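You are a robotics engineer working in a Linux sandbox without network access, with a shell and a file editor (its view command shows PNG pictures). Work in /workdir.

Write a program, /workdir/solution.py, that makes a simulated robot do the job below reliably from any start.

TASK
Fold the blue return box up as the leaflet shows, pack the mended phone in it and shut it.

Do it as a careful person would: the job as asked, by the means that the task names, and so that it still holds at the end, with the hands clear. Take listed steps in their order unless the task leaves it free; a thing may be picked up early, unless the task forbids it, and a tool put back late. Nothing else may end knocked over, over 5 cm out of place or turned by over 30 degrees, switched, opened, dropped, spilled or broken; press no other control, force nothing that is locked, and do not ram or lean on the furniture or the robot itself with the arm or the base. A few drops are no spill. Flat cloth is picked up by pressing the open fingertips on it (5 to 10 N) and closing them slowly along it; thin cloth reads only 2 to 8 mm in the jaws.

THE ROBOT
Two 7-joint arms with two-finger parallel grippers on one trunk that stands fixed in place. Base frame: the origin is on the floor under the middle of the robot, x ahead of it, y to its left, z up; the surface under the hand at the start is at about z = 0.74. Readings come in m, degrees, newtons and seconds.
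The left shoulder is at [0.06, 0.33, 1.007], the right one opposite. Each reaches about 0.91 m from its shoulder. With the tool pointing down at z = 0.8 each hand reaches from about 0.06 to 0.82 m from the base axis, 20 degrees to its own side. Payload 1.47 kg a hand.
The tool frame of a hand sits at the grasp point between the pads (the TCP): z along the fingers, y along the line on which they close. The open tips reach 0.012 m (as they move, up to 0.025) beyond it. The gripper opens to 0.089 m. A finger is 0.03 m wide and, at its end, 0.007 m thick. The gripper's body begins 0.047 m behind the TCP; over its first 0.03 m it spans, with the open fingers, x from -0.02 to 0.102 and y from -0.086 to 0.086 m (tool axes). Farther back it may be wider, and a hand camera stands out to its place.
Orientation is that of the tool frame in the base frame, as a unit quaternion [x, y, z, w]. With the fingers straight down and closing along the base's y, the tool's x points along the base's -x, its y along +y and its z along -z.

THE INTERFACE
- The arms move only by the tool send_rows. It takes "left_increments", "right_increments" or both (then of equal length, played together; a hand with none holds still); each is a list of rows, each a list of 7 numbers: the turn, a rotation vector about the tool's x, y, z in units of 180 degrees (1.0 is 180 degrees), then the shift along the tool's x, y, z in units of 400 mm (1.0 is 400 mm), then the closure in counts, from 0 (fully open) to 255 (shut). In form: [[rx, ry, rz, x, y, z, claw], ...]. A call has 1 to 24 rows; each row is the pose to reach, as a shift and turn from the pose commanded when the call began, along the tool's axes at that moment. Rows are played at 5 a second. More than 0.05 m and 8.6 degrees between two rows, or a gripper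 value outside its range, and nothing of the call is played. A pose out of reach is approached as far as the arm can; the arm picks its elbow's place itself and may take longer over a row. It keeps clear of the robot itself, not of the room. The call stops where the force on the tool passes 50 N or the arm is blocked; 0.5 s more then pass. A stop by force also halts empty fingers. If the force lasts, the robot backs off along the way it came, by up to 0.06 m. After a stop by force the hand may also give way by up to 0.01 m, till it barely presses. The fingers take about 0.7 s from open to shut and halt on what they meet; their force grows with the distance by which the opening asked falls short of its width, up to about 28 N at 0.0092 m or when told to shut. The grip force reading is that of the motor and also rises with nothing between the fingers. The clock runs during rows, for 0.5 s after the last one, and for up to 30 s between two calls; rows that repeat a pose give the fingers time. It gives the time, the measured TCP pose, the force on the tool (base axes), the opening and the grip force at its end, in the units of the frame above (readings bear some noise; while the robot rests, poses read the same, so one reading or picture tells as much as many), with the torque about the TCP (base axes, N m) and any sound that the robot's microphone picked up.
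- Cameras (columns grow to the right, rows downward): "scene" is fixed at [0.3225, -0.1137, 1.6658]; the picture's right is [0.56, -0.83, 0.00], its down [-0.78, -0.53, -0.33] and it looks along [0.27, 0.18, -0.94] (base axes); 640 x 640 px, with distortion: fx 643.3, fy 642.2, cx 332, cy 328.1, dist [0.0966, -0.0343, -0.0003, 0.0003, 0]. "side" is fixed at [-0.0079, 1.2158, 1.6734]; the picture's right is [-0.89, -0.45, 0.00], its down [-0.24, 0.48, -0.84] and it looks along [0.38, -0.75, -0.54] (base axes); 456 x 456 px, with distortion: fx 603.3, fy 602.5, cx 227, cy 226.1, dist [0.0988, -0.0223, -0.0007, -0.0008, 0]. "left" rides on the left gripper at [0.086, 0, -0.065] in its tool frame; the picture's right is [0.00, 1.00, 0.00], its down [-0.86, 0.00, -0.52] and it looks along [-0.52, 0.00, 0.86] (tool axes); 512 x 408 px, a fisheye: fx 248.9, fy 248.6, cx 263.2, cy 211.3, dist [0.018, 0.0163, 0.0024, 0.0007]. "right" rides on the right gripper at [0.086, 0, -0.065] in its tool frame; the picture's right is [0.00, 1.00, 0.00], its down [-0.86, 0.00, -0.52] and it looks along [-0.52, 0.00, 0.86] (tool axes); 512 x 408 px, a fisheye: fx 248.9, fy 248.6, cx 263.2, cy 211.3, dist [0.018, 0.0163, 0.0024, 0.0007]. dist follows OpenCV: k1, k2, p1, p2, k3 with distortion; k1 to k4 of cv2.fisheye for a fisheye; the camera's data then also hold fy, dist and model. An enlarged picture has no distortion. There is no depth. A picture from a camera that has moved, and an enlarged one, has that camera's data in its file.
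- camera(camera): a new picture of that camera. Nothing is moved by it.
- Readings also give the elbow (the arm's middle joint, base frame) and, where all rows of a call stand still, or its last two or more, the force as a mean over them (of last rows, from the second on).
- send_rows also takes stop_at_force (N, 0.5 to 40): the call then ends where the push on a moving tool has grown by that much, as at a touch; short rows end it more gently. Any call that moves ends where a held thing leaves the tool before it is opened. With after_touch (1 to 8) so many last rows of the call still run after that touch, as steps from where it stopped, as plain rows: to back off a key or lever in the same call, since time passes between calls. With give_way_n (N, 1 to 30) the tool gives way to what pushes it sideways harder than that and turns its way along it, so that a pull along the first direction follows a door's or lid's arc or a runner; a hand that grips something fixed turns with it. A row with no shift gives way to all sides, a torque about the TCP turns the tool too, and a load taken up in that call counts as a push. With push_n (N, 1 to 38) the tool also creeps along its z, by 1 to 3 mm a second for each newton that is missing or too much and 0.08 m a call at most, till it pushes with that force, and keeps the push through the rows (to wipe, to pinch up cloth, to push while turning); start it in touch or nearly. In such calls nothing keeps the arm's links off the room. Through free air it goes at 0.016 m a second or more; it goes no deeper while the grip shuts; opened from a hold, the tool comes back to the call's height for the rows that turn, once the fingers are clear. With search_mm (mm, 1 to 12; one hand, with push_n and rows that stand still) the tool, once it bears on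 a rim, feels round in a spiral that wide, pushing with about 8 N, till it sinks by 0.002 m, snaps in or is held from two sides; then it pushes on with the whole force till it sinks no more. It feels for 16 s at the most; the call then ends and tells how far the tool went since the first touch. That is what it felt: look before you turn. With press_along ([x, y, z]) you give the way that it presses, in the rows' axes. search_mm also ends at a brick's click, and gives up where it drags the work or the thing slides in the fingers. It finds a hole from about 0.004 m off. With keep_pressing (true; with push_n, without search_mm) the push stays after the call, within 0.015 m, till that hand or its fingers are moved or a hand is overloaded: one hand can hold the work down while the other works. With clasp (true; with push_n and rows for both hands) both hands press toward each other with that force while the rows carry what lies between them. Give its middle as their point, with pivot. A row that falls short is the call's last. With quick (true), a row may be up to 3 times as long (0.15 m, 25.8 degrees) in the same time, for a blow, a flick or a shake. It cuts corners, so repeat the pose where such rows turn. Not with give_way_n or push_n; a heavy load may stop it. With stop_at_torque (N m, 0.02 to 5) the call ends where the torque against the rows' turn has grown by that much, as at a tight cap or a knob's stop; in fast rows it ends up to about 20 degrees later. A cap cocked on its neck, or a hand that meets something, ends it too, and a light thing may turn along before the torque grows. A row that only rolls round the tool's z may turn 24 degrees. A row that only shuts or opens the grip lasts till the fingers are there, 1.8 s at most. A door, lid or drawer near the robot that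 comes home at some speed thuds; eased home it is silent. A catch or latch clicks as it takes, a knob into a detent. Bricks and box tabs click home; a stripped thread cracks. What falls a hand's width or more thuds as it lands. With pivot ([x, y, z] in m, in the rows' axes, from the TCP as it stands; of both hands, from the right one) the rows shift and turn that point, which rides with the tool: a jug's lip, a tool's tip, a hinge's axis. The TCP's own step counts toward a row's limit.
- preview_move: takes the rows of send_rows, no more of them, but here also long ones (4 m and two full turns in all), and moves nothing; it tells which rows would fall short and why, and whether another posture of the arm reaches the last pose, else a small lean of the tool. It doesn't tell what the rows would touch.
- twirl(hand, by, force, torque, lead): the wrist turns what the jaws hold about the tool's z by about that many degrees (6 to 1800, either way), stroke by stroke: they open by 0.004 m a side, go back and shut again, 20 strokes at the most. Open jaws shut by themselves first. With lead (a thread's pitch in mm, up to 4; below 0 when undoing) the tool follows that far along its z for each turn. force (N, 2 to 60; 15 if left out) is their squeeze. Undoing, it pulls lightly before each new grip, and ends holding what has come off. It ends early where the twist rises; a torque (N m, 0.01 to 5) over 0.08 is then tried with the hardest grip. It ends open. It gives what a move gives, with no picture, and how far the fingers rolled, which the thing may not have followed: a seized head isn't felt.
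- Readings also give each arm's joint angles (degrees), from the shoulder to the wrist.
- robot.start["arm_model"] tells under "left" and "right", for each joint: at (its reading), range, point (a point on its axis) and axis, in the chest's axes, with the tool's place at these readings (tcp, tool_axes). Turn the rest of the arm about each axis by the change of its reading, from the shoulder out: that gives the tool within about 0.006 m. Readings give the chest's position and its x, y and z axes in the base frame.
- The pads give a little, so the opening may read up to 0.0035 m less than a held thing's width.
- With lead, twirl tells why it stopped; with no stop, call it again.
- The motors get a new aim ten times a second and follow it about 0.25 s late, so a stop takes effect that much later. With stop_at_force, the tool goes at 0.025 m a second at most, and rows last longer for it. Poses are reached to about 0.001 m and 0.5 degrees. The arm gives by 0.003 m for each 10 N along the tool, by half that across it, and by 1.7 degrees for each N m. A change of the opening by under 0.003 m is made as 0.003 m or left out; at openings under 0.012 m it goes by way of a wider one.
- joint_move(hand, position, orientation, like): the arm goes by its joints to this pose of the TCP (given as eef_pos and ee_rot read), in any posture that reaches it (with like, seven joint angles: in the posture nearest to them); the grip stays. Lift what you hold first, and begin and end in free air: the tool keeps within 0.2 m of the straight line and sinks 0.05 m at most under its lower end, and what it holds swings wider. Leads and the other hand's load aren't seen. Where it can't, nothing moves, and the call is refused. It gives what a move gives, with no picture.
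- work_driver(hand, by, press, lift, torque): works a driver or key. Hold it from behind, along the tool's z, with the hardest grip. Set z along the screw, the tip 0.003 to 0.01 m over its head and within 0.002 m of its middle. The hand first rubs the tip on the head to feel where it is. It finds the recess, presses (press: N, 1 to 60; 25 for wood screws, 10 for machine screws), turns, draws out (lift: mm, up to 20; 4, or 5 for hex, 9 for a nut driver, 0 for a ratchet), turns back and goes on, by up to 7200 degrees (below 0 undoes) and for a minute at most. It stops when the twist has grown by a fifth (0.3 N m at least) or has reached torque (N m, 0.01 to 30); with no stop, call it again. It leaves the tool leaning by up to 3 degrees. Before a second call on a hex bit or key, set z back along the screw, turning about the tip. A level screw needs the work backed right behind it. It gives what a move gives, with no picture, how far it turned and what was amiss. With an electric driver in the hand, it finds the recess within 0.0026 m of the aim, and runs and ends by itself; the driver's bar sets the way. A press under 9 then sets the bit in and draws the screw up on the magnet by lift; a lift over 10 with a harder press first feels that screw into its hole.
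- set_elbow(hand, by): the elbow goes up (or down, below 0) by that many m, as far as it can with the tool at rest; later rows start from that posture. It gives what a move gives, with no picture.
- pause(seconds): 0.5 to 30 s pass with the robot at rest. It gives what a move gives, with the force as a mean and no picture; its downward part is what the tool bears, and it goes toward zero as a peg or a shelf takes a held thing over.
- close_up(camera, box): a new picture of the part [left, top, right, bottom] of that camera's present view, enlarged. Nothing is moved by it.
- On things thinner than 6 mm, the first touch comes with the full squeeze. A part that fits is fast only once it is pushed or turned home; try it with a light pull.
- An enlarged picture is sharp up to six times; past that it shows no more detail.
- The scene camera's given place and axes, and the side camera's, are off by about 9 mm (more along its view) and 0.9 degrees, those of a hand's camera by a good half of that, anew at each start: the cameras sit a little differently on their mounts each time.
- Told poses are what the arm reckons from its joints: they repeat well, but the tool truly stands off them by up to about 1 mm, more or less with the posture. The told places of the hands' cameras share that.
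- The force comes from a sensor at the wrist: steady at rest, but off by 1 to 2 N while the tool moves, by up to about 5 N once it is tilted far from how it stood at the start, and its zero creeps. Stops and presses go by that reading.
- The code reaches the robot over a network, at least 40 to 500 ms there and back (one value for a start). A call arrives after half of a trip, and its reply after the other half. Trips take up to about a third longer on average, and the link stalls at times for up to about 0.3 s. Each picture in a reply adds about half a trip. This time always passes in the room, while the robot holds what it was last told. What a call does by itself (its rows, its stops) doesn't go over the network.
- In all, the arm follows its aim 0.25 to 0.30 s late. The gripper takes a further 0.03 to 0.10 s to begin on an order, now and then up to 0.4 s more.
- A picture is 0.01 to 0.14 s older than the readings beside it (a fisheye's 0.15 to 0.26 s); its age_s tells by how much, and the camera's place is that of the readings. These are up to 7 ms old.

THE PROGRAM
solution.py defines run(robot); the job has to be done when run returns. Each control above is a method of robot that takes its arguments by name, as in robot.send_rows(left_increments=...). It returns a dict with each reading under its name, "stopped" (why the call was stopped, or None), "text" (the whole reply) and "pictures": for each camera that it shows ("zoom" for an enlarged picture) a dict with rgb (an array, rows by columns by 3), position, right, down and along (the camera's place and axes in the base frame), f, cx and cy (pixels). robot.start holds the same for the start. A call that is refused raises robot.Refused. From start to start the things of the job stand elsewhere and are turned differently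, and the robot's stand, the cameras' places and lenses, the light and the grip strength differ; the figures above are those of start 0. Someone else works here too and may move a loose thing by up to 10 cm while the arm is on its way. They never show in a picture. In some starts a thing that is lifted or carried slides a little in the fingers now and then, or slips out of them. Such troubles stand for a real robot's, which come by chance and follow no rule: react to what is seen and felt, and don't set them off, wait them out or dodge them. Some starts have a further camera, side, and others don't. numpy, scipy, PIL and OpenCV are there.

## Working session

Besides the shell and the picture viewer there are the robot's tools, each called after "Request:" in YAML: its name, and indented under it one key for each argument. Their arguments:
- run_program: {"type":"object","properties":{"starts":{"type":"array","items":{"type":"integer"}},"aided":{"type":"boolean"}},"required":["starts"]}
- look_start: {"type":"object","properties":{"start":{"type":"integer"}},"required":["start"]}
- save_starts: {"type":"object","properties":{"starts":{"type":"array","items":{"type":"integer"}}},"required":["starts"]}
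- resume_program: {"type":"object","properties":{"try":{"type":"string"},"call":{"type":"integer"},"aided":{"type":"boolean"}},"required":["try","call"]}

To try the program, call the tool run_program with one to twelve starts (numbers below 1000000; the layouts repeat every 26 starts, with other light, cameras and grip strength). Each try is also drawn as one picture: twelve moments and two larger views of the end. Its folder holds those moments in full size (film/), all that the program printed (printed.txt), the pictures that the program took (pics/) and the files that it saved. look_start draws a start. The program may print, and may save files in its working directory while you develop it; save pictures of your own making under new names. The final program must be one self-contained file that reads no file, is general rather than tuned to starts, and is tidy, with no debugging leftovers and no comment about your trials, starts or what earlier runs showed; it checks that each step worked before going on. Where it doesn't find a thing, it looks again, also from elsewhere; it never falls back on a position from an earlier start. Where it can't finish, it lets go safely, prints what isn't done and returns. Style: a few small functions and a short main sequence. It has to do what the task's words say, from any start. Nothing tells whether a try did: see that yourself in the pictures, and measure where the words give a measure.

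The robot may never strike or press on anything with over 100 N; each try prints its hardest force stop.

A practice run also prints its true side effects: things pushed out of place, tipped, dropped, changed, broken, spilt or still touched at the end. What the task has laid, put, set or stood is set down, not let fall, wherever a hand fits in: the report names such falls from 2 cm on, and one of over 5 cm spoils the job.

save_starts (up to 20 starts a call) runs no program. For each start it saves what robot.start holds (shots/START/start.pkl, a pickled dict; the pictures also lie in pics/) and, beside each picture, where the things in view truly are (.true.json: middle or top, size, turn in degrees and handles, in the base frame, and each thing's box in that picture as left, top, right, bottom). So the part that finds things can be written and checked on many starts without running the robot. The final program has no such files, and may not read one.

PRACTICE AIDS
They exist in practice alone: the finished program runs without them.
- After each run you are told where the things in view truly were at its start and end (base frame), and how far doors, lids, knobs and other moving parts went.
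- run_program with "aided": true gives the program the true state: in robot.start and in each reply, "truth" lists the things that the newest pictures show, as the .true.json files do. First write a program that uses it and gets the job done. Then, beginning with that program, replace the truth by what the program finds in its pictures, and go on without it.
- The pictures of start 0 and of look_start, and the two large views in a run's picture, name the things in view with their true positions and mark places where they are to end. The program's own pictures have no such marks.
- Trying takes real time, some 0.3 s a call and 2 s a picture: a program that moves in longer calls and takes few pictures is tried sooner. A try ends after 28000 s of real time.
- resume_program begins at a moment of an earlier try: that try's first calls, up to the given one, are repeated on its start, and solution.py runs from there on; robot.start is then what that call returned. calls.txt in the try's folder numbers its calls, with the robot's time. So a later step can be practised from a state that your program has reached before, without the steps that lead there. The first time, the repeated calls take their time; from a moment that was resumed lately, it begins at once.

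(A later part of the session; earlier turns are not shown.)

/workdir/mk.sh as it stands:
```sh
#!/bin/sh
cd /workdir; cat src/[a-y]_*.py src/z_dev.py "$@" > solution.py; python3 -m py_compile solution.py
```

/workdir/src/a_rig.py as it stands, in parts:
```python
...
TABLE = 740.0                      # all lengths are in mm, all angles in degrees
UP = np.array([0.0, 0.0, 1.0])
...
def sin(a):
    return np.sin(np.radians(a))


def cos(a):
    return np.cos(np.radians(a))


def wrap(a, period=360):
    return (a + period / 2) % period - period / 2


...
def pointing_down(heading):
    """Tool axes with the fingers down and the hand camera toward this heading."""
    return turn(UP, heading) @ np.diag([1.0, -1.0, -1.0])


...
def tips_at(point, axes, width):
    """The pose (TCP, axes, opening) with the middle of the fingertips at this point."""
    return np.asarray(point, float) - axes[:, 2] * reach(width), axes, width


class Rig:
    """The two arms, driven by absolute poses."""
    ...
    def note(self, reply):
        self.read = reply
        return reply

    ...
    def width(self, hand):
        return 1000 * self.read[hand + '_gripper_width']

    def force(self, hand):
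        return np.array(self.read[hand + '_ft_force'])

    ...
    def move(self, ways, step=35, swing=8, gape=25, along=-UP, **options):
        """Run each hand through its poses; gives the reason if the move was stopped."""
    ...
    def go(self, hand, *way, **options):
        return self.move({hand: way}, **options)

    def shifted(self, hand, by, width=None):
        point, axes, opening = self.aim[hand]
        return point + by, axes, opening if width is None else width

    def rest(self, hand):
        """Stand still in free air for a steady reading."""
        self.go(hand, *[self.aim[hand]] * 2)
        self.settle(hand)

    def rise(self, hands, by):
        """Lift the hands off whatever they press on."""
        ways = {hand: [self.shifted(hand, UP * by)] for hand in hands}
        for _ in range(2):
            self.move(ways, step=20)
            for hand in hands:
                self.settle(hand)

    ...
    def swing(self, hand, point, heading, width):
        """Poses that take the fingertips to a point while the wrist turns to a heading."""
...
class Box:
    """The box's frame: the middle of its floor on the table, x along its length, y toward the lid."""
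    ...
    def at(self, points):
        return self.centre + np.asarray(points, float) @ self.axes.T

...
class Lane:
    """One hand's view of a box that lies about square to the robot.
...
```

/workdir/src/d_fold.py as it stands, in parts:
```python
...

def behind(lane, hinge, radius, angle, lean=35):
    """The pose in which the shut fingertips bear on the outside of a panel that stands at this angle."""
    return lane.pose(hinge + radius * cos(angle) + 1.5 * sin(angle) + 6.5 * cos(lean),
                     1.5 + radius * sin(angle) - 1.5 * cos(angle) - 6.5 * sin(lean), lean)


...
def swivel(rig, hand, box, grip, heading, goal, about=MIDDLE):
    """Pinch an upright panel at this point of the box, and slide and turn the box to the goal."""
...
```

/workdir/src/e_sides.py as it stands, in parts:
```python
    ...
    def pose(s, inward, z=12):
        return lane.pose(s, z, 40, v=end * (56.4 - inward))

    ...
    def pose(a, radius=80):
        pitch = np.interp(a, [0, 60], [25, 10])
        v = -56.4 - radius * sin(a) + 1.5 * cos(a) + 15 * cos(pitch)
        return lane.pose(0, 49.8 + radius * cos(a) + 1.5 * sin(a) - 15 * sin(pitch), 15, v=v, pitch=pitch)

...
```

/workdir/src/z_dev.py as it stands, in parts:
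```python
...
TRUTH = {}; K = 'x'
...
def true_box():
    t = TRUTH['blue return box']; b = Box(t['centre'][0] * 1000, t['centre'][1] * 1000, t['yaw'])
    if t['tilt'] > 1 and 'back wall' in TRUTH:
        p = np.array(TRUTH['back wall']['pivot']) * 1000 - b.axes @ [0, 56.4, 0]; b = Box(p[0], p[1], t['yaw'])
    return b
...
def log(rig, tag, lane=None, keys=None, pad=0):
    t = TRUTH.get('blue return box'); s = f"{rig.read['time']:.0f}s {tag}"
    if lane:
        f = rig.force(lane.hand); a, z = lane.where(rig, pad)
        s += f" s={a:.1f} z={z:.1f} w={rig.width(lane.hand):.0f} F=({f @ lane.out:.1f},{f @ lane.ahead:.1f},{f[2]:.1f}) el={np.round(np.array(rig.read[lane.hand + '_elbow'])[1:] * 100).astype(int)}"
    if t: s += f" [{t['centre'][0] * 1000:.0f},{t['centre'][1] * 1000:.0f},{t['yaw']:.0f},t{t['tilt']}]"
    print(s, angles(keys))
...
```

```bash
cd /workdir && grep -n -i "click\|sound" runs/045_start6/printed.txt | head; head -3 runs/045_start6/printed.txt | cut -c1-400; tail -4 runs/045_start6/calls.txt; python3 - <<'EOF'
s=open('src/d_fold.py').read()
s=s.replace("def behind(lane, hinge, radius, angle, lean=35):","def behind(lane, hinge, radius, angle, lean=35, base=1.5):").replace("                     1.5 + radius * sin(angle)","                     base + radius * sin(angle)")
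open('src/d_fold.py','w').write(s)
EOF
cat > src/f_pack.py <<'EOF'


def lift_lid(rig, box):
    """Bring the lid up past upright while the other hand pinches the front wall."""
    left, right = Lane(box, 'left'), Lane(box, 'right', -35)
    rig.move({'right': [right.pose(57, 100, 0, 40), right.pose(57, 20, 0, 40)],
              'left': [left.pose(220, 170, 45), left.pose(175, 95, 55)]}, step=25)
    rig.go('right', right.pose(56.4, 20, 0, 0), right.pose(56.4, 17, 0, 0), gape=10)
    log(rig, 'front pinched', right, K)
    for part in ((32, 40, 50, 60), (70, 80, 90), (100, 110, 118)):
        rig.go('left', *[behind(left, 60, 90, a, np.interp(a, [40, 90], [55, 40]), 49.6) for a in part], step=15)
        log(rig, 'lid', left, K)
    rig.note(rig.robot.pause(seconds=4))
    rig.go('left', behind(left, 60, 90, 90, 40, 49.6), left.pose(110, 120, 40), left.pose(90, 36, 40), step=20)
    rig.go('right', right.pose(56.4, 20, 0, 30))
    rig.go('right', right.pose(56.4, 75, 0, 30), right.pose(120, 200, 0, 50))
    log(rig, 'lid up', left, K)


def tuck_pose(lane, lid, flap, lean, radius=27, width=50, more=0):
    """The pose in which the outer fingertip bears on the flap, for these angles of the lid (over level) and the flap."""
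    slope = lid - flap
    lead = 1.5 + 6.5 * max(sin(lean + slope), 0)
    return lane.pose(-57 + 109.6 * cos(lid) + radius * cos(slope) - lead * sin(slope) - more * cos(lid),
                     49.8 + 109.6 * sin(lid) + radius * sin(slope) + lead * cos(slope) - more * sin(lid), lean, width, 1)
EOF
cat > dev/w7.py <<'EOF'
def run(robot):
    global K
    rig = Rig(robot); K = 'fw bw l tf llw rlw'
    box = true_box(); L, R = Lane(box, 'left'), Lane(box, 'right')
    rig.go('left', L.pose(260, 200))
    swivel(rig, 'right', box, np.array([-95.3, 0, 20]), wrap(box.yaw, 90), Box(490, 0, 0), np.zeros(3))
    t = TRUTH['mended phone']; print(t)
    p = np.array(t['centre']) * 1000 * [1, 1, 0] + UP * TABLE; h = wrap(t['yaw'] + (0 if t['size'][0] > t['size'][1] else 90), 180)
    rig.go('right', *rig.swing('right', p + 90 * UP, h, 80))
    rig.go('right', tips_at(p + 4 * UP, pointing_down(h), 80), step=20)
    rig.go('right', tips_at(p + 4 * UP, pointing_down(h), 55)); rig.go('right', tips_at(p + 4 * UP, pointing_down(h), 50)[:2] + (30,))
    log(rig, f'phone {rig.width("right")}'); rig.rest('right'); f0 = rig.force('right')
    rig.go('right', rig.shifted('right', 85 * UP), step=20); rig.rest('right'); print(f0, rig.force('right'), TRUTH['mended phone'])
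    box = true_box()
    rig.go('right', *[w[:2] + (30,) for w in rig.swing('right', box.at((0, 4, 90)), box.yaw, 50)], step=20)
    rig.go('right', tips_at(box.at((0, 4, 7)), pointing_down(box.yaw), 50)[:2] + (30,), step=12); log(rig, 'down', Lane(box, 'right'), K)
    rig.go('right', rig.shifted('right', 0, 62)); rig.rise(['right'], 80); print(TRUTH['mended phone'])
    lift_lid(rig, true_box())
EOF
./mk.sh dev/w7.py
```

```text
{'stopped': None, 'time': 385.3, 'chest position': [-0.0001, -0.0001, 1.007], 'chest axes': [[1.0, 0.0, 0.0001], [0.0, 1.0, 0.0001], [-0.0001, -0.0001, 1.0]]}
387s down s=95.9 z=17.6 w=9 F=(2.9,-2.7,9.4) el=[-26 125] [484,47,90,t0] fw=86 bw=90 low=90 lwt=70 liw=110
400s ear s=69.3 z=11.4 w=0 F=(1.5,0.2,-0.1) el=[ 34 125] [483,48,90,t0] fw=86 bw=83 l=-41 rfe=147 rbe=-0 row=0 rwt=-0 riw=-0
195 464.0 s send_rows
196 466.3 s send_rows
197 467.8 s send_rows
198 468.6 s send_rows
```

```bash
cd /workdir; ls; ls src dev; cat mk.sh; cat src/a_rig.py
```

```text
__pycache__
dev
mk.sh
pics
runs
shots
solution.py
src
start0
dev:
all0.png
all1.png
all2.png
cam.py
d1.py
d2.py
e1.py
e2.py
e3.py
e4.py
e5.py
e6.py
film.py
geo.py
h1.py
ik.py
ik2.py
l1.py
l2.py
l3.py
lib.py
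mont.py
o1.py
ortho.png
p1.py
room.py
v.png
w1.py
w2.py
w3.py
w4.py
w5.py
w6.py
w7.py
wall.py

src:
a_rig.py
c_place.py
d_fold.py
e_sides.py
f_pack.py
z_dev.py
#!/bin/sh
cd /workdir; cat src/[a-y]_*.py src/z_dev.py "$@" > solution.py; python3 -m py_compile solution.py
import cv2
import numpy as np
from scipy.spatial.transform import Rotation

TABLE = 740.0                      # all lengths are in mm, all angles in degrees
UP = np.array([0.0, 0.0, 1.0])
SIDE = {'left': 1, 'right': -1}
OTHER = {'left': 'right', 'right': 'left'}
WIDE = 88.8


class Trouble(Exception):
    """A step did not work and cannot be made good."""


def sin(a):
    return np.sin(np.radians(a))


def cos(a):
    return np.cos(np.radians(a))


def wrap(a, period=360):
    return (a + period / 2) % period - period / 2


def turn(axis, angle):
    return Rotation.from_rotvec(np.asarray(axis, float) * np.radians(angle)).as_matrix()


def pointing_down(heading):
    """Tool axes with the fingers down and the hand camera toward this heading."""
    return turn(UP, heading) @ np.diag([1.0, -1.0, -1.0])


def reach(width):
    """How far the fingertips stand beyond the TCP at this opening."""
    return np.interp(width, [0, 10, 20, 40, 60, 75, WIDE], [24.6, 25.1, 25.2, 24.1, 20.9, 16.8, 12.1])


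def tips_at(point, axes, width):
    """The pose (TCP, axes, opening) with the middle of the fingertips at this point."""
    return np.asarray(point, float) - axes[:, 2] * reach(width), axes, width


class Rig:
    """The two arms, driven by absolute poses."""

    def __init__(self, robot):
        self.robot, self.aim = robot, {}
        self.note(robot.start)
        for hand in SIDE:
            self.aim[hand] = (*self.pose(hand), self.width(hand) * (self.width(hand) > 2))

    def note(self, reply):
        self.read = reply
        return reply

    def pose(self, hand):
        return 1000 * np.array(self.read[hand + '_eef_pos']), Rotation.from_quat(self.read[hand + '_ee_rot']).as_matrix()

    def width(self, hand):
        return 1000 * self.read[hand + '_gripper_width']

    def force(self, hand):
        return np.array(self.read[hand + '_ft_force'])

    def tips(self, hand):
        point, axes = self.pose(hand)
        return point + axes[:, 2] * reach(self.width(hand))

    def settle(self, hand):
        self.aim[hand] = (*self.pose(hand), self.aim[hand][2])

    def steps(self, hand, way, step, swing, gape):
        out, (p0, r0, w0) = [], self.aim[hand]
        for p, r, w in way:
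            spin = Rotation.from_matrix(r0.T @ r).as_rotvec()
            n = int(max(np.linalg.norm(p - p0) / step, np.degrees(np.linalg.norm(spin)) / swing, abs(w - w0) / gape)) + 1
            out += [(p0 + (p - p0) * k, r0 @ Rotation.from_rotvec(spin * k).as_matrix(), w0 + (w - w0) * k)
                    for k in np.arange(1, n + 1) / n]
            p0, r0, w0 = p, r, w
        return out

    def rows(self, hand, poses):
        p0, r0, _ = self.aim[hand]
        return [[*(Rotation.from_matrix(r0.T @ r).as_rotvec() / np.pi).tolist(), *(r0.T @ (p - p0) / 400).tolist(),
                 float(np.clip(255 * (1 - w / WIDE), 0, 255))] for p, r, w in poses]

    def move(self, ways, step=35, swing=8, gape=25, along=-UP, **options):
        """Run each hand through its poses; gives the reason if the move was stopped."""
        runs = {hand: self.steps(hand, way, step, swing, gape) for hand, way in ways.items()}
        count = max(map(len, runs.values()))
        runs = {hand: run + run[-1:] * (count - len(run)) for hand, run in runs.items()}
        for first in range(0, count, 24):
            part = {hand: run[first:first + 24] for hand, run in runs.items()}
            if 'push_n' in options:
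                options['press_along'] = (self.aim[next(iter(ways))][1].T @ along).tolist()
            self.note(self.robot.send_rows(**{h + '_increments': self.rows(h, p) for h, p in part.items()}, **options))
            for hand in part:
                self.aim[hand] = part[hand][-1]
                if self.read['stopped'] or 'push_n' in options:
                    self.settle(hand)
            if self.read['stopped']:
                break
        return self.read['stopped']

    def go(self, hand, *way, **options):
        return self.move({hand: way}, **options)

    def shifted(self, hand, by, width=None):
        point, axes, opening = self.aim[hand]
        return point + by, axes, opening if width is None else width

    def rest(self, hand):
        """Stand still in free air for a steady reading."""
        self.go(hand, *[self.aim[hand]] * 2)
        self.settle(hand)

    def rise(self, hands, by):
        """Lift the hands off whatever they press on."""
        ways = {hand: [self.shifted(hand, UP * by)] for hand in hands}
        for _ in range(2):
            self.move(ways, step=20)
            for hand in hands:
                self.settle(hand)

    def heading(self, hand):
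        """Where the hand camera points, counted along the wrist's free range."""
        axes = self.aim[hand][1]
        upright = Rotation.align_vectors([-UP], [axes[:, 2]])[0].apply(axes[:, 0])
        middle = -20 * SIDE[hand]
        return middle + wrap(np.degrees(np.arctan2(upright[1], upright[0])) - middle)

    def swing(self, hand, point, heading, width):
        """Poses that take the fingertips to a point while the wrist turns to a heading."""
        start, begin = self.aim[hand][0], self.heading(hand)
        goal = tips_at(point, pointing_down(heading), width)[0]
        n = int(abs(heading - begin) / 45) + 1
        return [(start + (goal - start) * k, pointing_down(begin + (heading - begin) * k), width)
                for k in np.arange(1, n + 1) / n]


class Box:
    """The box's frame: the middle of its floor on the table, x along its length, y toward the lid."""

    def __init__(self, x, y, yaw):
        self.centre, self.yaw, self.axes = np.array([x, y, TABLE]), yaw, turn(UP, yaw)

    def at(self, points):
        return self.centre + np.asarray(points, float) @ self.axes.T

    def local(self, points):
        return (np.asarray(points, float) - self.centre) @ self.axes


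class Lane:
    """One hand's view of a box that lies about square to the robot.

    s runs from the box's middle out to the hand's own side, v away from the robot and z up."""

    def __init__(self, box, hand, v=0):
        self.box, self.hand, self.v = box, hand, v
        self.skew = wrap(box.yaw, 90)
        self.ahead = turn(UP, self.skew)[:, 0]
        self.out = SIDE[hand] * turn(UP, self.skew)[:, 1]

    def pose(self, s, z, lean=0, width=0, pad=0, v=None, pitch=0):
        """Fingertips at (s, z), the tool leaning outward; pad +1 or -1 puts the outer or inner pad there."""
        axes = turn(np.cross(UP, self.ahead), pitch) @ turn(np.cross(UP, self.out), lean) @ pointing_down(self.skew)
        across = -axes[:, 1] * SIDE[self.hand]
        point = self.box.centre + self.out * s + self.ahead * (self.v if v is None else v) + UP * z
        return tips_at(point - across * pad * width / 2, axes, width)

    def crosswise(self, s, z, lean, width, v):
        """Like pose, with the jaws closing along v and the hand camera outward."""
        axes = turn(np.cross(UP, self.out), lean) @ pointing_down(self.skew + 90 * SIDE[self.hand])
        return tips_at(self.box.centre + self.out * s + self.ahead * v + UP * z, axes, width)

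    def where(self, rig, pad=0):
        """(s, z) of the fingertips as measured."""
        point = rig.tips(self.hand) - rig.pose(self.hand)[1][:, 1] * SIDE[self.hand] * pad * rig.width(self.hand) / 2
        return (point - self.box.centre) @ self.out, point[2] - TABLE


def park(rig, hand):
    """Bring a hand to its own side, high up, with the elbow up and the wrist in mid range."""
    point, axes, _ = tips_at([450, 230 * SIDE[hand], TABLE + 230], pointing_down(0), 0)
    like = np.array([-35, -10, 10, 125, 0, 65, -20]) * [SIDE[hand], 1, SIDE[hand], 1, 1, 1, SIDE[hand]]
    rig.note(rig.robot.joint_move(hand=hand, position=(point / 1000).tolist(), like=like.tolist(),
                                  orientation=Rotation.from_matrix(axes).as_quat().tolist()))
    rig.settle(hand)
```

```bash
cd /workdir; cat src/c_place.py src/d_fold.py src/e_sides.py src/f_pack.py src/z_dev.py; cat dev/w7.py
```

```text
HALF_OUTLINE = [(0, -93.5), (8, -96.5), (11, -104.5), (96.5, -104.5), (122, -100), (149, -87), (149, -56), (201.5, -51.5),
                (201.5, 51.5), (149, 56), (149, 87), (122, 100), (96.5, 104.7), (88, 105), (99, 112), (110, 123), (128, 156),
                (128, 197), (88, 211), (83.5, 214.3), (83.5, 240), (80, 250), (71, 257.5), (61, 260)]
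OUTLINE = np.array(HALF_OUTLINE + [(-x, y) for x, y in HALF_OUTLINE[:0:-1]], np.float32)
MIDDLE = np.array([0.0, 45.0, 0.0])


def stroke(rig, box, by, shift):
    """Press two fingertips on the flat blank and turn and slide it about its middle."""
    middle, arms = box.at(MIDDLE), {}
    for hand in SIDE:
        outward = SIDE[hand] * turn(UP, -by / 2)[:, 1]
        radius = next(r for r in range(125, 0, -5)
                      if cv2.pointPolygonTest(OUTLINE, box.local(middle + r * outward)[:2].tolist(), True) > 24)
        arms[hand] = radius * outward

    def pose(hand, k, z):
        return tips_at(middle + k * shift + turn(UP, k * by) @ arms[hand] + UP * z, pointing_down((k - 0.5) * by), 0)

    rig.move({hand: [pose(hand, 0, 45), pose(hand, 0, 10)] for hand in SIDE})
    rig.move({hand: [pose(hand, 0, 0)] * 3 for hand in SIDE}, step=4)
    rig.move({hand: [rig.aim[hand]] * 3 for hand in SIDE}, push_n=15)
    depth = {hand: rig.tips(hand)[2] - TABLE for hand in SIDE}
    rig.move({hand: [pose(hand, k, depth[hand]) for k in np.linspace(0, 1, 9)[1:]] for hand in SIDE}, step=15, push_n=15)
    rig.rise(SIDE, 45)


def square_up(rig, eyes):
    """Bring the flat blank in front of the robot with its lid to the left."""
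    spot = np.array([np.clip(500, eyes.edge + 140, eyes.edge + 190), 95, TABLE])
    for _ in range(12):
        box = eyes.blank()
        by, shift = wrap(-box.yaw), spot - box.at(MIDDLE)
        if abs(by) < 5 and np.linalg.norm(shift) < 18:
            return box
        if np.linalg.norm(shift) > 45:
            by = 0
        stroke(rig, box, np.clip(1.1 * by, -66, 66), 1.1 * shift)
    raise Trouble('the blank could not be slid into place')


def hold(rig, lane, s, force=16, lean=30, v=None, above=9):
    """Keep the card pressed on the table with shut fingertips."""
    hand = lane.hand
    rig.go(hand, lane.pose(s, 75, lean, v=v), lane.pose(s, above, lean, v=v))
    toward = np.array([60, 330 * SIDE[hand], 0]) - rig.tips(hand) * [1, 1, 0]
    if above > 9:
        rig.go(hand, *[rig.aim[hand]] * 8, push_n=force / 2)
    rig.go(hand, *[rig.aim[hand]] * 9, push_n=force, keep_pressing=True, along=0.4 * toward / np.linalg.norm(toward) - UP)
    log(rig, 'hold', lane, K)


def raise_edge(rig, lane, hinge, edge, force, arc):
    """Catch a flat panel's edge with one finger pad and swing it up, so that it stays a little raised.

    The arc gives angles, how much tighter it is there, and the tool's lean."""
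    hand = lane.hand

    def pad(s, z, lean=6):
        return lane.pose(s, z, lean, 45, 1)

    rig.go(hand, pad(edge + 8, 60), pad(edge + 8, 7), step=25)
    rig.rest(hand)
    zero, z = rig.force(hand), -1
    for _ in range(6):
        rig.go(hand, *[pad(edge + 8, z)] * 3, step=4)
        excess = (rig.force(hand) - zero)[2] - 3
        log(rig, f'table {z:.1f}', lane, K, 1)
        if abs(excess) < 1.5:
            break
        z += excess / 2
    s = edge - force / 2
    for _ in range(6):
        rig.go(hand, *[pad(s, z)] * 3, step=3)
        felt = rig.force(hand) - zero
        missing = force + 0.3 * felt[2] - felt @ lane.out
        log(rig, f'edge {s:.1f}', lane, K, 1)
        if missing < 1:
            break
        s -= min(missing * 0.7, 3.5)
    z, way = lane.where(rig, 1)[1], []
    for a in np.linspace(0, arc[0][-1], 21):
        tighter, lean = np.interp(a, arc[0], arc[1]), np.interp(a, arc[0], arc[2])
        way.append(pad(hinge + (s - hinge - tighter) * cos(a), z + (edge - hinge - tighter) * sin(a), lean))
    rig.go(hand, *way, step=10)
    log(rig, 'lifted', lane, K, 1)
    s, z = lane.where(rig, 1)
    rig.go(hand, pad(s + 20, z + 12, 30), lane.pose(edge + 25, max(z + 12, 50), 35), step=15)


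def slip_under(rig, lane, edge, depth=8, lean=35):
    """Put the shut fingertips under a raised edge."""
    rig.go(lane.hand, lane.pose(edge + 25, 55, lean), lane.pose(edge + 20, 18, lean), step=20)
    rig.settle(lane.hand)
    rig.go(lane.hand, lane.pose(edge + 18, 6, lean), step=10)
    log(rig, 'rest', lane, K)
    rig.go(lane.hand, lane.pose(edge - depth, 6, lean), step=8)


def behind(lane, hinge, radius, angle, lean=35, base=1.5):
    """The pose in which the shut fingertips bear on the outside of a panel that stands at this angle."""
    return lane.pose(hinge + radius * cos(angle) + 1.5 * sin(angle) + 6.5 * cos(lean),
                     base + radius * sin(angle) - 1.5 * cos(angle) - 6.5 * sin(lean), lean)


def crease(rig, lane, hinge, radius, angle, seconds):
    """Push a panel over from beneath, let the fold set, and back away."""
    rig.go(lane.hand, *[behind(lane, hinge, radius, a) for a in np.linspace(35, angle, 10)], step=10)
    log(rig, 'over', lane, K)
    if seconds:
        rig.note(rig.robot.pause(seconds=seconds))
    rig.go(lane.hand, behind(lane, hinge, radius, (90 + angle) / 2), behind(lane, hinge, radius, 90), lane.pose(hinge + 1.6 * radius, radius, 35),
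           lane.pose(hinge + 1.8 * radius, radius + 45, 30), step=15)
    log(rig, 'off', lane, K)


def swivel(rig, hand, box, grip, heading, goal, about=MIDDLE):
    """Pinch an upright panel at this point of the box, and slide and turn the box to the goal."""
    by = wrap(goal.yaw - box.yaw)
    rig.go(hand, *rig.swing(hand, box.at(grip) + 55 * UP, heading, 45))
    rig.go(hand, tips_at(box.at(grip), pointing_down(heading), 45), step=20)
    rig.go(hand, tips_at(box.at(grip), pointing_down(heading), 0))
    log(rig, f'pinched {rig.width(hand):.1f}', None, K)
    way = []
    for k in np.linspace(0, 1, 13)[1:]:
        point = box.at(about) * (1 - k) + goal.at(about) * k + turn(UP, box.yaw + k * by) @ (grip - about)
        way.append(tips_at(point, pointing_down(heading + k * by), 0))
    rig.go(hand, *way, step=25)
    rig.go(hand, tips_at(point, pointing_down(heading + by), 45))
    rig.rise([hand], 65)
    log(rig, 'swivelled', None, K)


def crease_wings(rig, box):
    for hand in SIDE:
        work, other = Lane(box, hand, 176), Lane(box, OTHER[hand], 165)
        rig.go(hand, work.pose(150, 80, 20))
        hold(rig, other, 15, lean=17)
        raise_edge(rig, work, 87, 128, 7, ((0, 25, 50), (0, 0.5, 4), (6, 17, 29)))
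        slip_under(rig, work, 128)
        crease(rig, work, 87, 30, 150, 10)
        rig.rise([other.hand], 70)


def raise_front(rig, box):
    left, right = Lane(box, 'left', -32), Lane(box, 'right', -32)
    rig.go('right', *rig.swing('right', box.at((-32, -125, 80)), left.skew, 0))
    hold(rig, left, 82, 20, 15)
    raise_edge(rig, right, -56.4, 104.5, 6, ((0, 25, 44), (0, 0.5, 3), (6, 17, 26)))
    slip_under(rig, right, 104.5, 10)
    rig.rise(['left'], 45)
    hold(rig, left, -8, 18, 35, above=25)
    crease(rig, right, 56.4, 35, 130, 20)


def crease_flap(rig, box):
    left, right = Lane(box, 'left', -25), Lane(box, 'right', -25)
    rig.rise(['left'], 75)
    rig.go('left', left.pose(120, 110, 30), left.pose(285, 100, 35))
    hold(rig, right, 5, 10, 5, above=25)
    slip_under(rig, left, 260, 10)
    rig.rise(['right'], 90)
    rig.go('right', right.pose(-160, 100, 35))
    hold(rig, right, -160, 18, 35, above=30)
    crease(rig, left, 214.3, 33, 135, 0)
    rig.rise(['right'], 90)


def raise_back(rig, box):
    left, right = Lane(box, 'left', -15), Lane(box, 'right', -15)
    rig.go('right', right.pose(15, 100, 15))
    hold(rig, right, 16, 17, 15, above=25)
    left = Lane(true_box(), 'left', -15)
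    rig.go('left', left.pose(245, 60, 50), left.pose(235, 20, 57), left.pose(205, 20, 57), step=20)
    log(rig, 'under', left, K)
    for part in ((15, 20, 25), (32, 40, 50), (60, 70, 80, 88)):
        rig.go('left', *[behind(left, 56.4, np.interp(a, [30, 88], [146, 110]), a, np.interp(a, [30, 88], [57, 48])) for a in part], step=15)
        log(rig, 'lid up', left, K)
    left = Lane(true_box(), 'left', -15)
    rig.go('left', behind(left, 56.4, 42, 88, 48), step=12)
    log(rig, 'down', left, K)
    for a in (100, 110, 120, 130):
        rig.go('left', behind(left, 56.4, 40, a, 48), step=8)
        log(rig, f'push {a}', left, K)
    log(rig, 'holder', right, K)
    rig.note(rig.robot.pause(seconds=20))
    rig.go('left', *[behind(left, 56.4, 38, a, 48) for a in (110, 90)], left.pose(110, 35, 48), left.pose(210, 50, 45), left.pose(240, 120, 20), step=15)
    log(rig, 'off', left, K)
    rig.rise(['right'], 75)




def clamp_back(rig, lane):
    """Pinch the end of the back wall, which stands it upright, and press the box on the table."""
    hand = lane.hand
    rig.go(hand, *rig.swing(hand, lane.crosswise(190, 110, 0, 0, -62)[0], lane.skew + 90 * SIDE[hand], 50))
    rig.go(hand, lane.crosswise(130, 80, 32, 50, -62), lane.crosswise(88, 16, 32, 50, -62), step=20)
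    log(rig, 'astride', lane, K)
    rig.go(hand, lane.crosswise(88, 16, 32, 0, -56.4), gape=8)
    rig.go(hand, *[lane.crosswise(88, 12, 32, 0, -56.4)] * 3, step=3)
    log(rig, 'clamped', lane, K)


def fold_ear(rig, lane, end):
    """Sweep an ear in well past square; end is +1 for the front wall's ear and -1 for the back wall's."""
    def pose(s, inward, z=12):
        return lane.pose(s, z, 40, v=end * (56.4 - inward))

    rig.go(lane.hand, pose(175, -50, 70), pose(150, -50, 25), pose(123, -45), step=25)
    rig.go(lane.hand, *[pose(*p) for p in ((123, -5), (120, 10), (113, 25), (101, 36), (85, 38), (76, 37), (70, 36))], step=10)
    log(rig, 'ear', lane, K)
    rig.note(rig.robot.pause(seconds=5))
    rig.go(lane.hand, pose(80, 37, 25), pose(100, 37, 55), pose(125, 37, 75), step=15)
    log(rig, 'off', lane, K)


def roll_pose(lane, wall, fold, radius, lean, width, pitch=0):
    """The pose in which the inner fingertip bears on the inner wall, for these angles of the outer wall and the fold."""
    point = np.array([98.3, 1.5])
    for length, angle in ((47.9, wall), (7, wall + fold / 2), (radius, wall + fold)):
        point = point + length * np.array([cos(angle), sin(angle)])
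    slope = wall + fold
    lead = 1.5 + 6.5 * max(sin(slope + lean), 0) + 15 * sin(pitch) * max(-cos(slope), 0)
    return lane.pose(point[0] + lead * sin(slope), point[1] - lead * cos(slope), lean, width, -1, pitch=pitch)


def lay_lid_back(rig, lane, angle=72):
    """Push the lid backward about its own hinge, so that its wings are clear of the side walls."""
    def pose(a, radius=80):
        pitch = np.interp(a, [0, 60], [25, 10])
        v = -56.4 - radius * sin(a) + 1.5 * cos(a) + 15 * cos(pitch)
        return lane.pose(0, 49.8 + radius * cos(a) + 1.5 * sin(a) - 15 * sin(pitch), 15, v=v, pitch=pitch)

    rig.go(lane.hand, lane.pose(150, 150, 15, v=20, pitch=10), lane.pose(20, 140, 15, v=20, pitch=25), pose(-15))
    for part in ((0, 10, 20, 30), (40, 50), (60, angle)):
        rig.go(lane.hand, *map(pose, part), step=12)
        log(rig, 'lid back', lane, K)
    rig.note(rig.robot.pause(seconds=8))
    rig.go(lane.hand, pose(50), pose(30), lane.pose(0, 140, 15, v=-20, pitch=10), lane.pose(180, 140, 20), step=25)
    log(rig, 'lid free', lane, K)


def roll_wall(rig, lane):
    """Stand the outer wall up, roll the inner wall over the ears and pinch it home."""
    hand = lane.hand
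    rig.go(hand, lane.pose(225, 100, 35), lane.pose(225, 30, 35), lane.pose(210, 18, 35), step=25)
    rig.go(hand, *[roll_pose(lane, *p, 0) for p in ((0, 22, 30, 35), (10, 32, 30, 35), (25, 45, 30, 35), (45, 55, 30, 35), (62, 62, 30, 30),
                                                    (75, 68, 31, 20), (79, 77, 32, 15), (78, 88, 32, 10))], step=12)
    log(rig, 'up', lane, K, -1)
    rig.go(hand, roll_pose(lane, 78, 98, 33, 10, 52), gape=5)
    rig.go(hand, *[roll_pose(lane, *p) for p in ((78, 112, 33, 5, 52), (78, 128, 33, 5, 52), (79, 142, 33, 0, 52), (81, 153, 33, 0, 50), (84, 162, 33, 0, 45))], step=8, gape=5)
    log(rig, 'rolled', lane, K, -1)
    rig.go(hand, lane.pose(95, 17, 0, 30), *[lane.pose(95, 17, 0, 0)] * 4, step=5, gape=5)
    log(rig, 'pinched', lane, K); print(rig.read['text'][-300:])


def lift_lid(rig, box):
    """Bring the lid up past upright while the other hand pinches the front wall."""
    left, right = Lane(box, 'left'), Lane(box, 'right', -35)
    rig.move({'right': [right.pose(57, 100, 0, 40), right.pose(57, 20, 0, 40)],
              'left': [left.pose(220, 170, 45), left.pose(175, 95, 55)]}, step=25)
    rig.go('right', right.pose(56.4, 20, 0, 0), right.pose(56.4, 17, 0, 0), gape=10)
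    log(rig, 'front pinched', right, K)
    for part in ((32, 40, 50, 60), (70, 80, 90), (100, 110, 118)):
        rig.go('left', *[behind(left, 60, 90, a, np.interp(a, [40, 90], [55, 40]), 49.6) for a in part], step=15)
        log(rig, 'lid', left, K)
    rig.note(rig.robot.pause(seconds=4))
    rig.go('left', behind(left, 60, 90, 90, 40, 49.6), left.pose(110, 120, 40), left.pose(90, 36, 40), step=20)
    rig.go('right', right.pose(56.4, 20, 0, 30))
    rig.go('right', right.pose(56.4, 75, 0, 30), right.pose(120, 200, 0, 50))
    log(rig, 'lid up', left, K)


def tuck_pose(lane, lid, flap, lean, radius=27, width=50, more=0):
    """The pose in which the outer fingertip bears on the flap, for these angles of the lid (over level) and the flap."""
    slope = lid - flap
    lead = 1.5 + 6.5 * max(sin(lean + slope), 0)
    return lane.pose(-57 + 109.6 * cos(lid) + radius * cos(slope) - lead * sin(slope) - more * cos(lid),
                     49.8 + 109.6 * sin(lid) + radius * sin(slope) + lead * cos(slope) - more * sin(lid), lean, width, 1)


# ---- dev helpers
np.set_printoptions(suppress=True, precision=1, linewidth=160)
TRUTH = {}; K = 'x'
_note = Rig.note
def _noted(self, reply):
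    for t in reply.get('truth', []) or []:
        TRUTH[t['name'].replace('blue return box ', '')] = t
    if reply.get('stopped') and 'as much as was asked' not in reply['stopped']:
        print('  STOP', reply['stopped'][:100])
    if reply.get('sound') or reply.get('sounds'): print('  SOUND', reply.get('sound') or reply.get('sounds'))
    return _note(self, reply)
Rig.note = _noted
def true_box():
    t = TRUTH['blue return box']; b = Box(t['centre'][0] * 1000, t['centre'][1] * 1000, t['yaw'])
    if t['tilt'] > 1 and 'back wall' in TRUTH:
        p = np.array(TRUTH['back wall']['pivot']) * 1000 - b.axes @ [0, 56.4, 0]; b = Box(p[0], p[1], t['yaw'])
    return b
def angles(keys=None):
    A = {''.join(w[0] for w in k.split()): t['now'] for k, t in TRUTH.items() if isinstance(t, dict) and 'now' in t}
    return ' '.join(f'{k}={A[k]:.0f}' for k in (keys.split() if keys else sorted(A)) if k in A)
def log(rig, tag, lane=None, keys=None, pad=0):
    t = TRUTH.get('blue return box'); s = f"{rig.read['time']:.0f}s {tag}"
    if lane:
        f = rig.force(lane.hand); a, z = lane.where(rig, pad)
        s += f" s={a:.1f} z={z:.1f} w={rig.width(lane.hand):.0f} F=({f @ lane.out:.1f},{f @ lane.ahead:.1f},{f[2]:.1f}) el={np.round(np.array(rig.read[lane.hand + '_elbow'])[1:] * 100).astype(int)}"
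    if t: s += f" [{t['centre'][0] * 1000:.0f},{t['centre'][1] * 1000:.0f},{t['yaw']:.0f},t{t['tilt']}]"
    print(s, angles(keys))
def _project(pic, P):
    d = np.asarray(P, float) / 1000 - pic['position']; X, Y, Z = d @ pic['right'], d @ pic['down'], d @ pic['along']
    if pic.get('model') == 'fisheye':
        r = np.hypot(X, Y); s = np.arctan2(r, Z) / max(r, 1e-9)
    else: s = 1 / Z
    return pic['f'] * X * s + pic['cx'], pic['f'] * Y * s + pic['cy']
def snap(rig, cam, P, half=60):
    pic = rig.robot.camera(camera=cam)['pictures'][cam]; H, W = pic['rgb'].shape[:2]
    u, v = _project(pic, P); u = np.clip(u, half, W - half); v = np.clip(v, half, H - half)
    rig.robot.close_up(camera=cam, box=[int(u - half), int(v - half), int(u + half), int(v + half)])

class TrueEyes:
    def __init__(self, rig, edge=320): self.rig, self.edge = rig, edge
    def blank(self):
        self.rig.note(self.rig.robot.camera(camera='scene')) if False else None
        b = true_box(); log(self.rig, 'look', None, 'x'); return b
def run(robot):
    global K
    rig = Rig(robot); K = 'fw bw l tf llw rlw'
    box = true_box(); L, R = Lane(box, 'left'), Lane(box, 'right')
    rig.go('left', L.pose(260, 200))
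    swivel(rig, 'right', box, np.array([-95.3, 0, 20]), wrap(box.yaw, 90), Box(490, 0, 0), np.zeros(3))
    t = TRUTH['mended phone']; print(t)
    p = np.array(t['centre']) * 1000 * [1, 1, 0] + UP * TABLE; h = wrap(t['yaw'] + (0 if t['size'][0] > t['size'][1] else 90), 180)
    rig.go('right', *rig.swing('right', p + 90 * UP, h, 80))
    rig.go('right', tips_at(p + 4 * UP, pointing_down(h), 80), step=20)
    rig.go('right', tips_at(p + 4 * UP, pointing_down(h), 55)); rig.go('right', tips_at(p + 4 * UP, pointing_down(h), 50)[:2] + (30,))
    log(rig, f'phone {rig.width("right")}'); rig.rest('right'); f0 = rig.force('right')
    rig.go('right', rig.shifted('right', 85 * UP), step=20); rig.rest('right'); print(f0, rig.force('right'), TRUTH['mended phone'])
    box = true_box()
    rig.go('right', *[w[:2] + (30,) for w in rig.swing('right', box.at((0, 4, 90)), box.yaw, 50)], step=20)
    rig.go('right', tips_at(box.at((0, 4, 7)), pointing_down(box.yaw), 50)[:2] + (30,), step=12); log(rig, 'down', Lane(box, 'right'), K)
    rig.go('right', rig.shifted('right', 0, 62)); rig.rise(['right'], 80); print(TRUTH['mended phone'])
    lift_lid(rig, true_box())
```

```bash
cd /workdir; ./mk.sh dev/w7.py; tail -5 runs/045_start6/calls.txt; cat start0/pics/000_scene.json | head -50; ls shots/6 shots/6/pics
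```

```text
194 462.9 s send_rows
195 464.0 s send_rows
196 466.3 s send_rows
197 467.8 s send_rows
198 468.6 s send_rows
{"position": [0.3225, -0.1137, 1.6658], "right": [0.5579, -0.8299, 0.0], "down": [-0.7839, -0.527, -0.3281], "along": [0.2723, 0.1831, -0.9446], "f": 643.3, "cx": 332.0, "cy": 328.1, "fy": 642.2, "dist": [0.0966, -0.0343, -0.0003, 0.0003, 0], "model": "radial", "age_s": 0.119}shots/6:
pics
start.pkl

shots/6/pics:
000_left.json
000_left.png
000_left.true.json
000_right.json
000_right.png
000_right.true.json
000_scene.json
000_scene.png
000_scene.true.json
000_side.json
000_side.png
000_side.true.json
```

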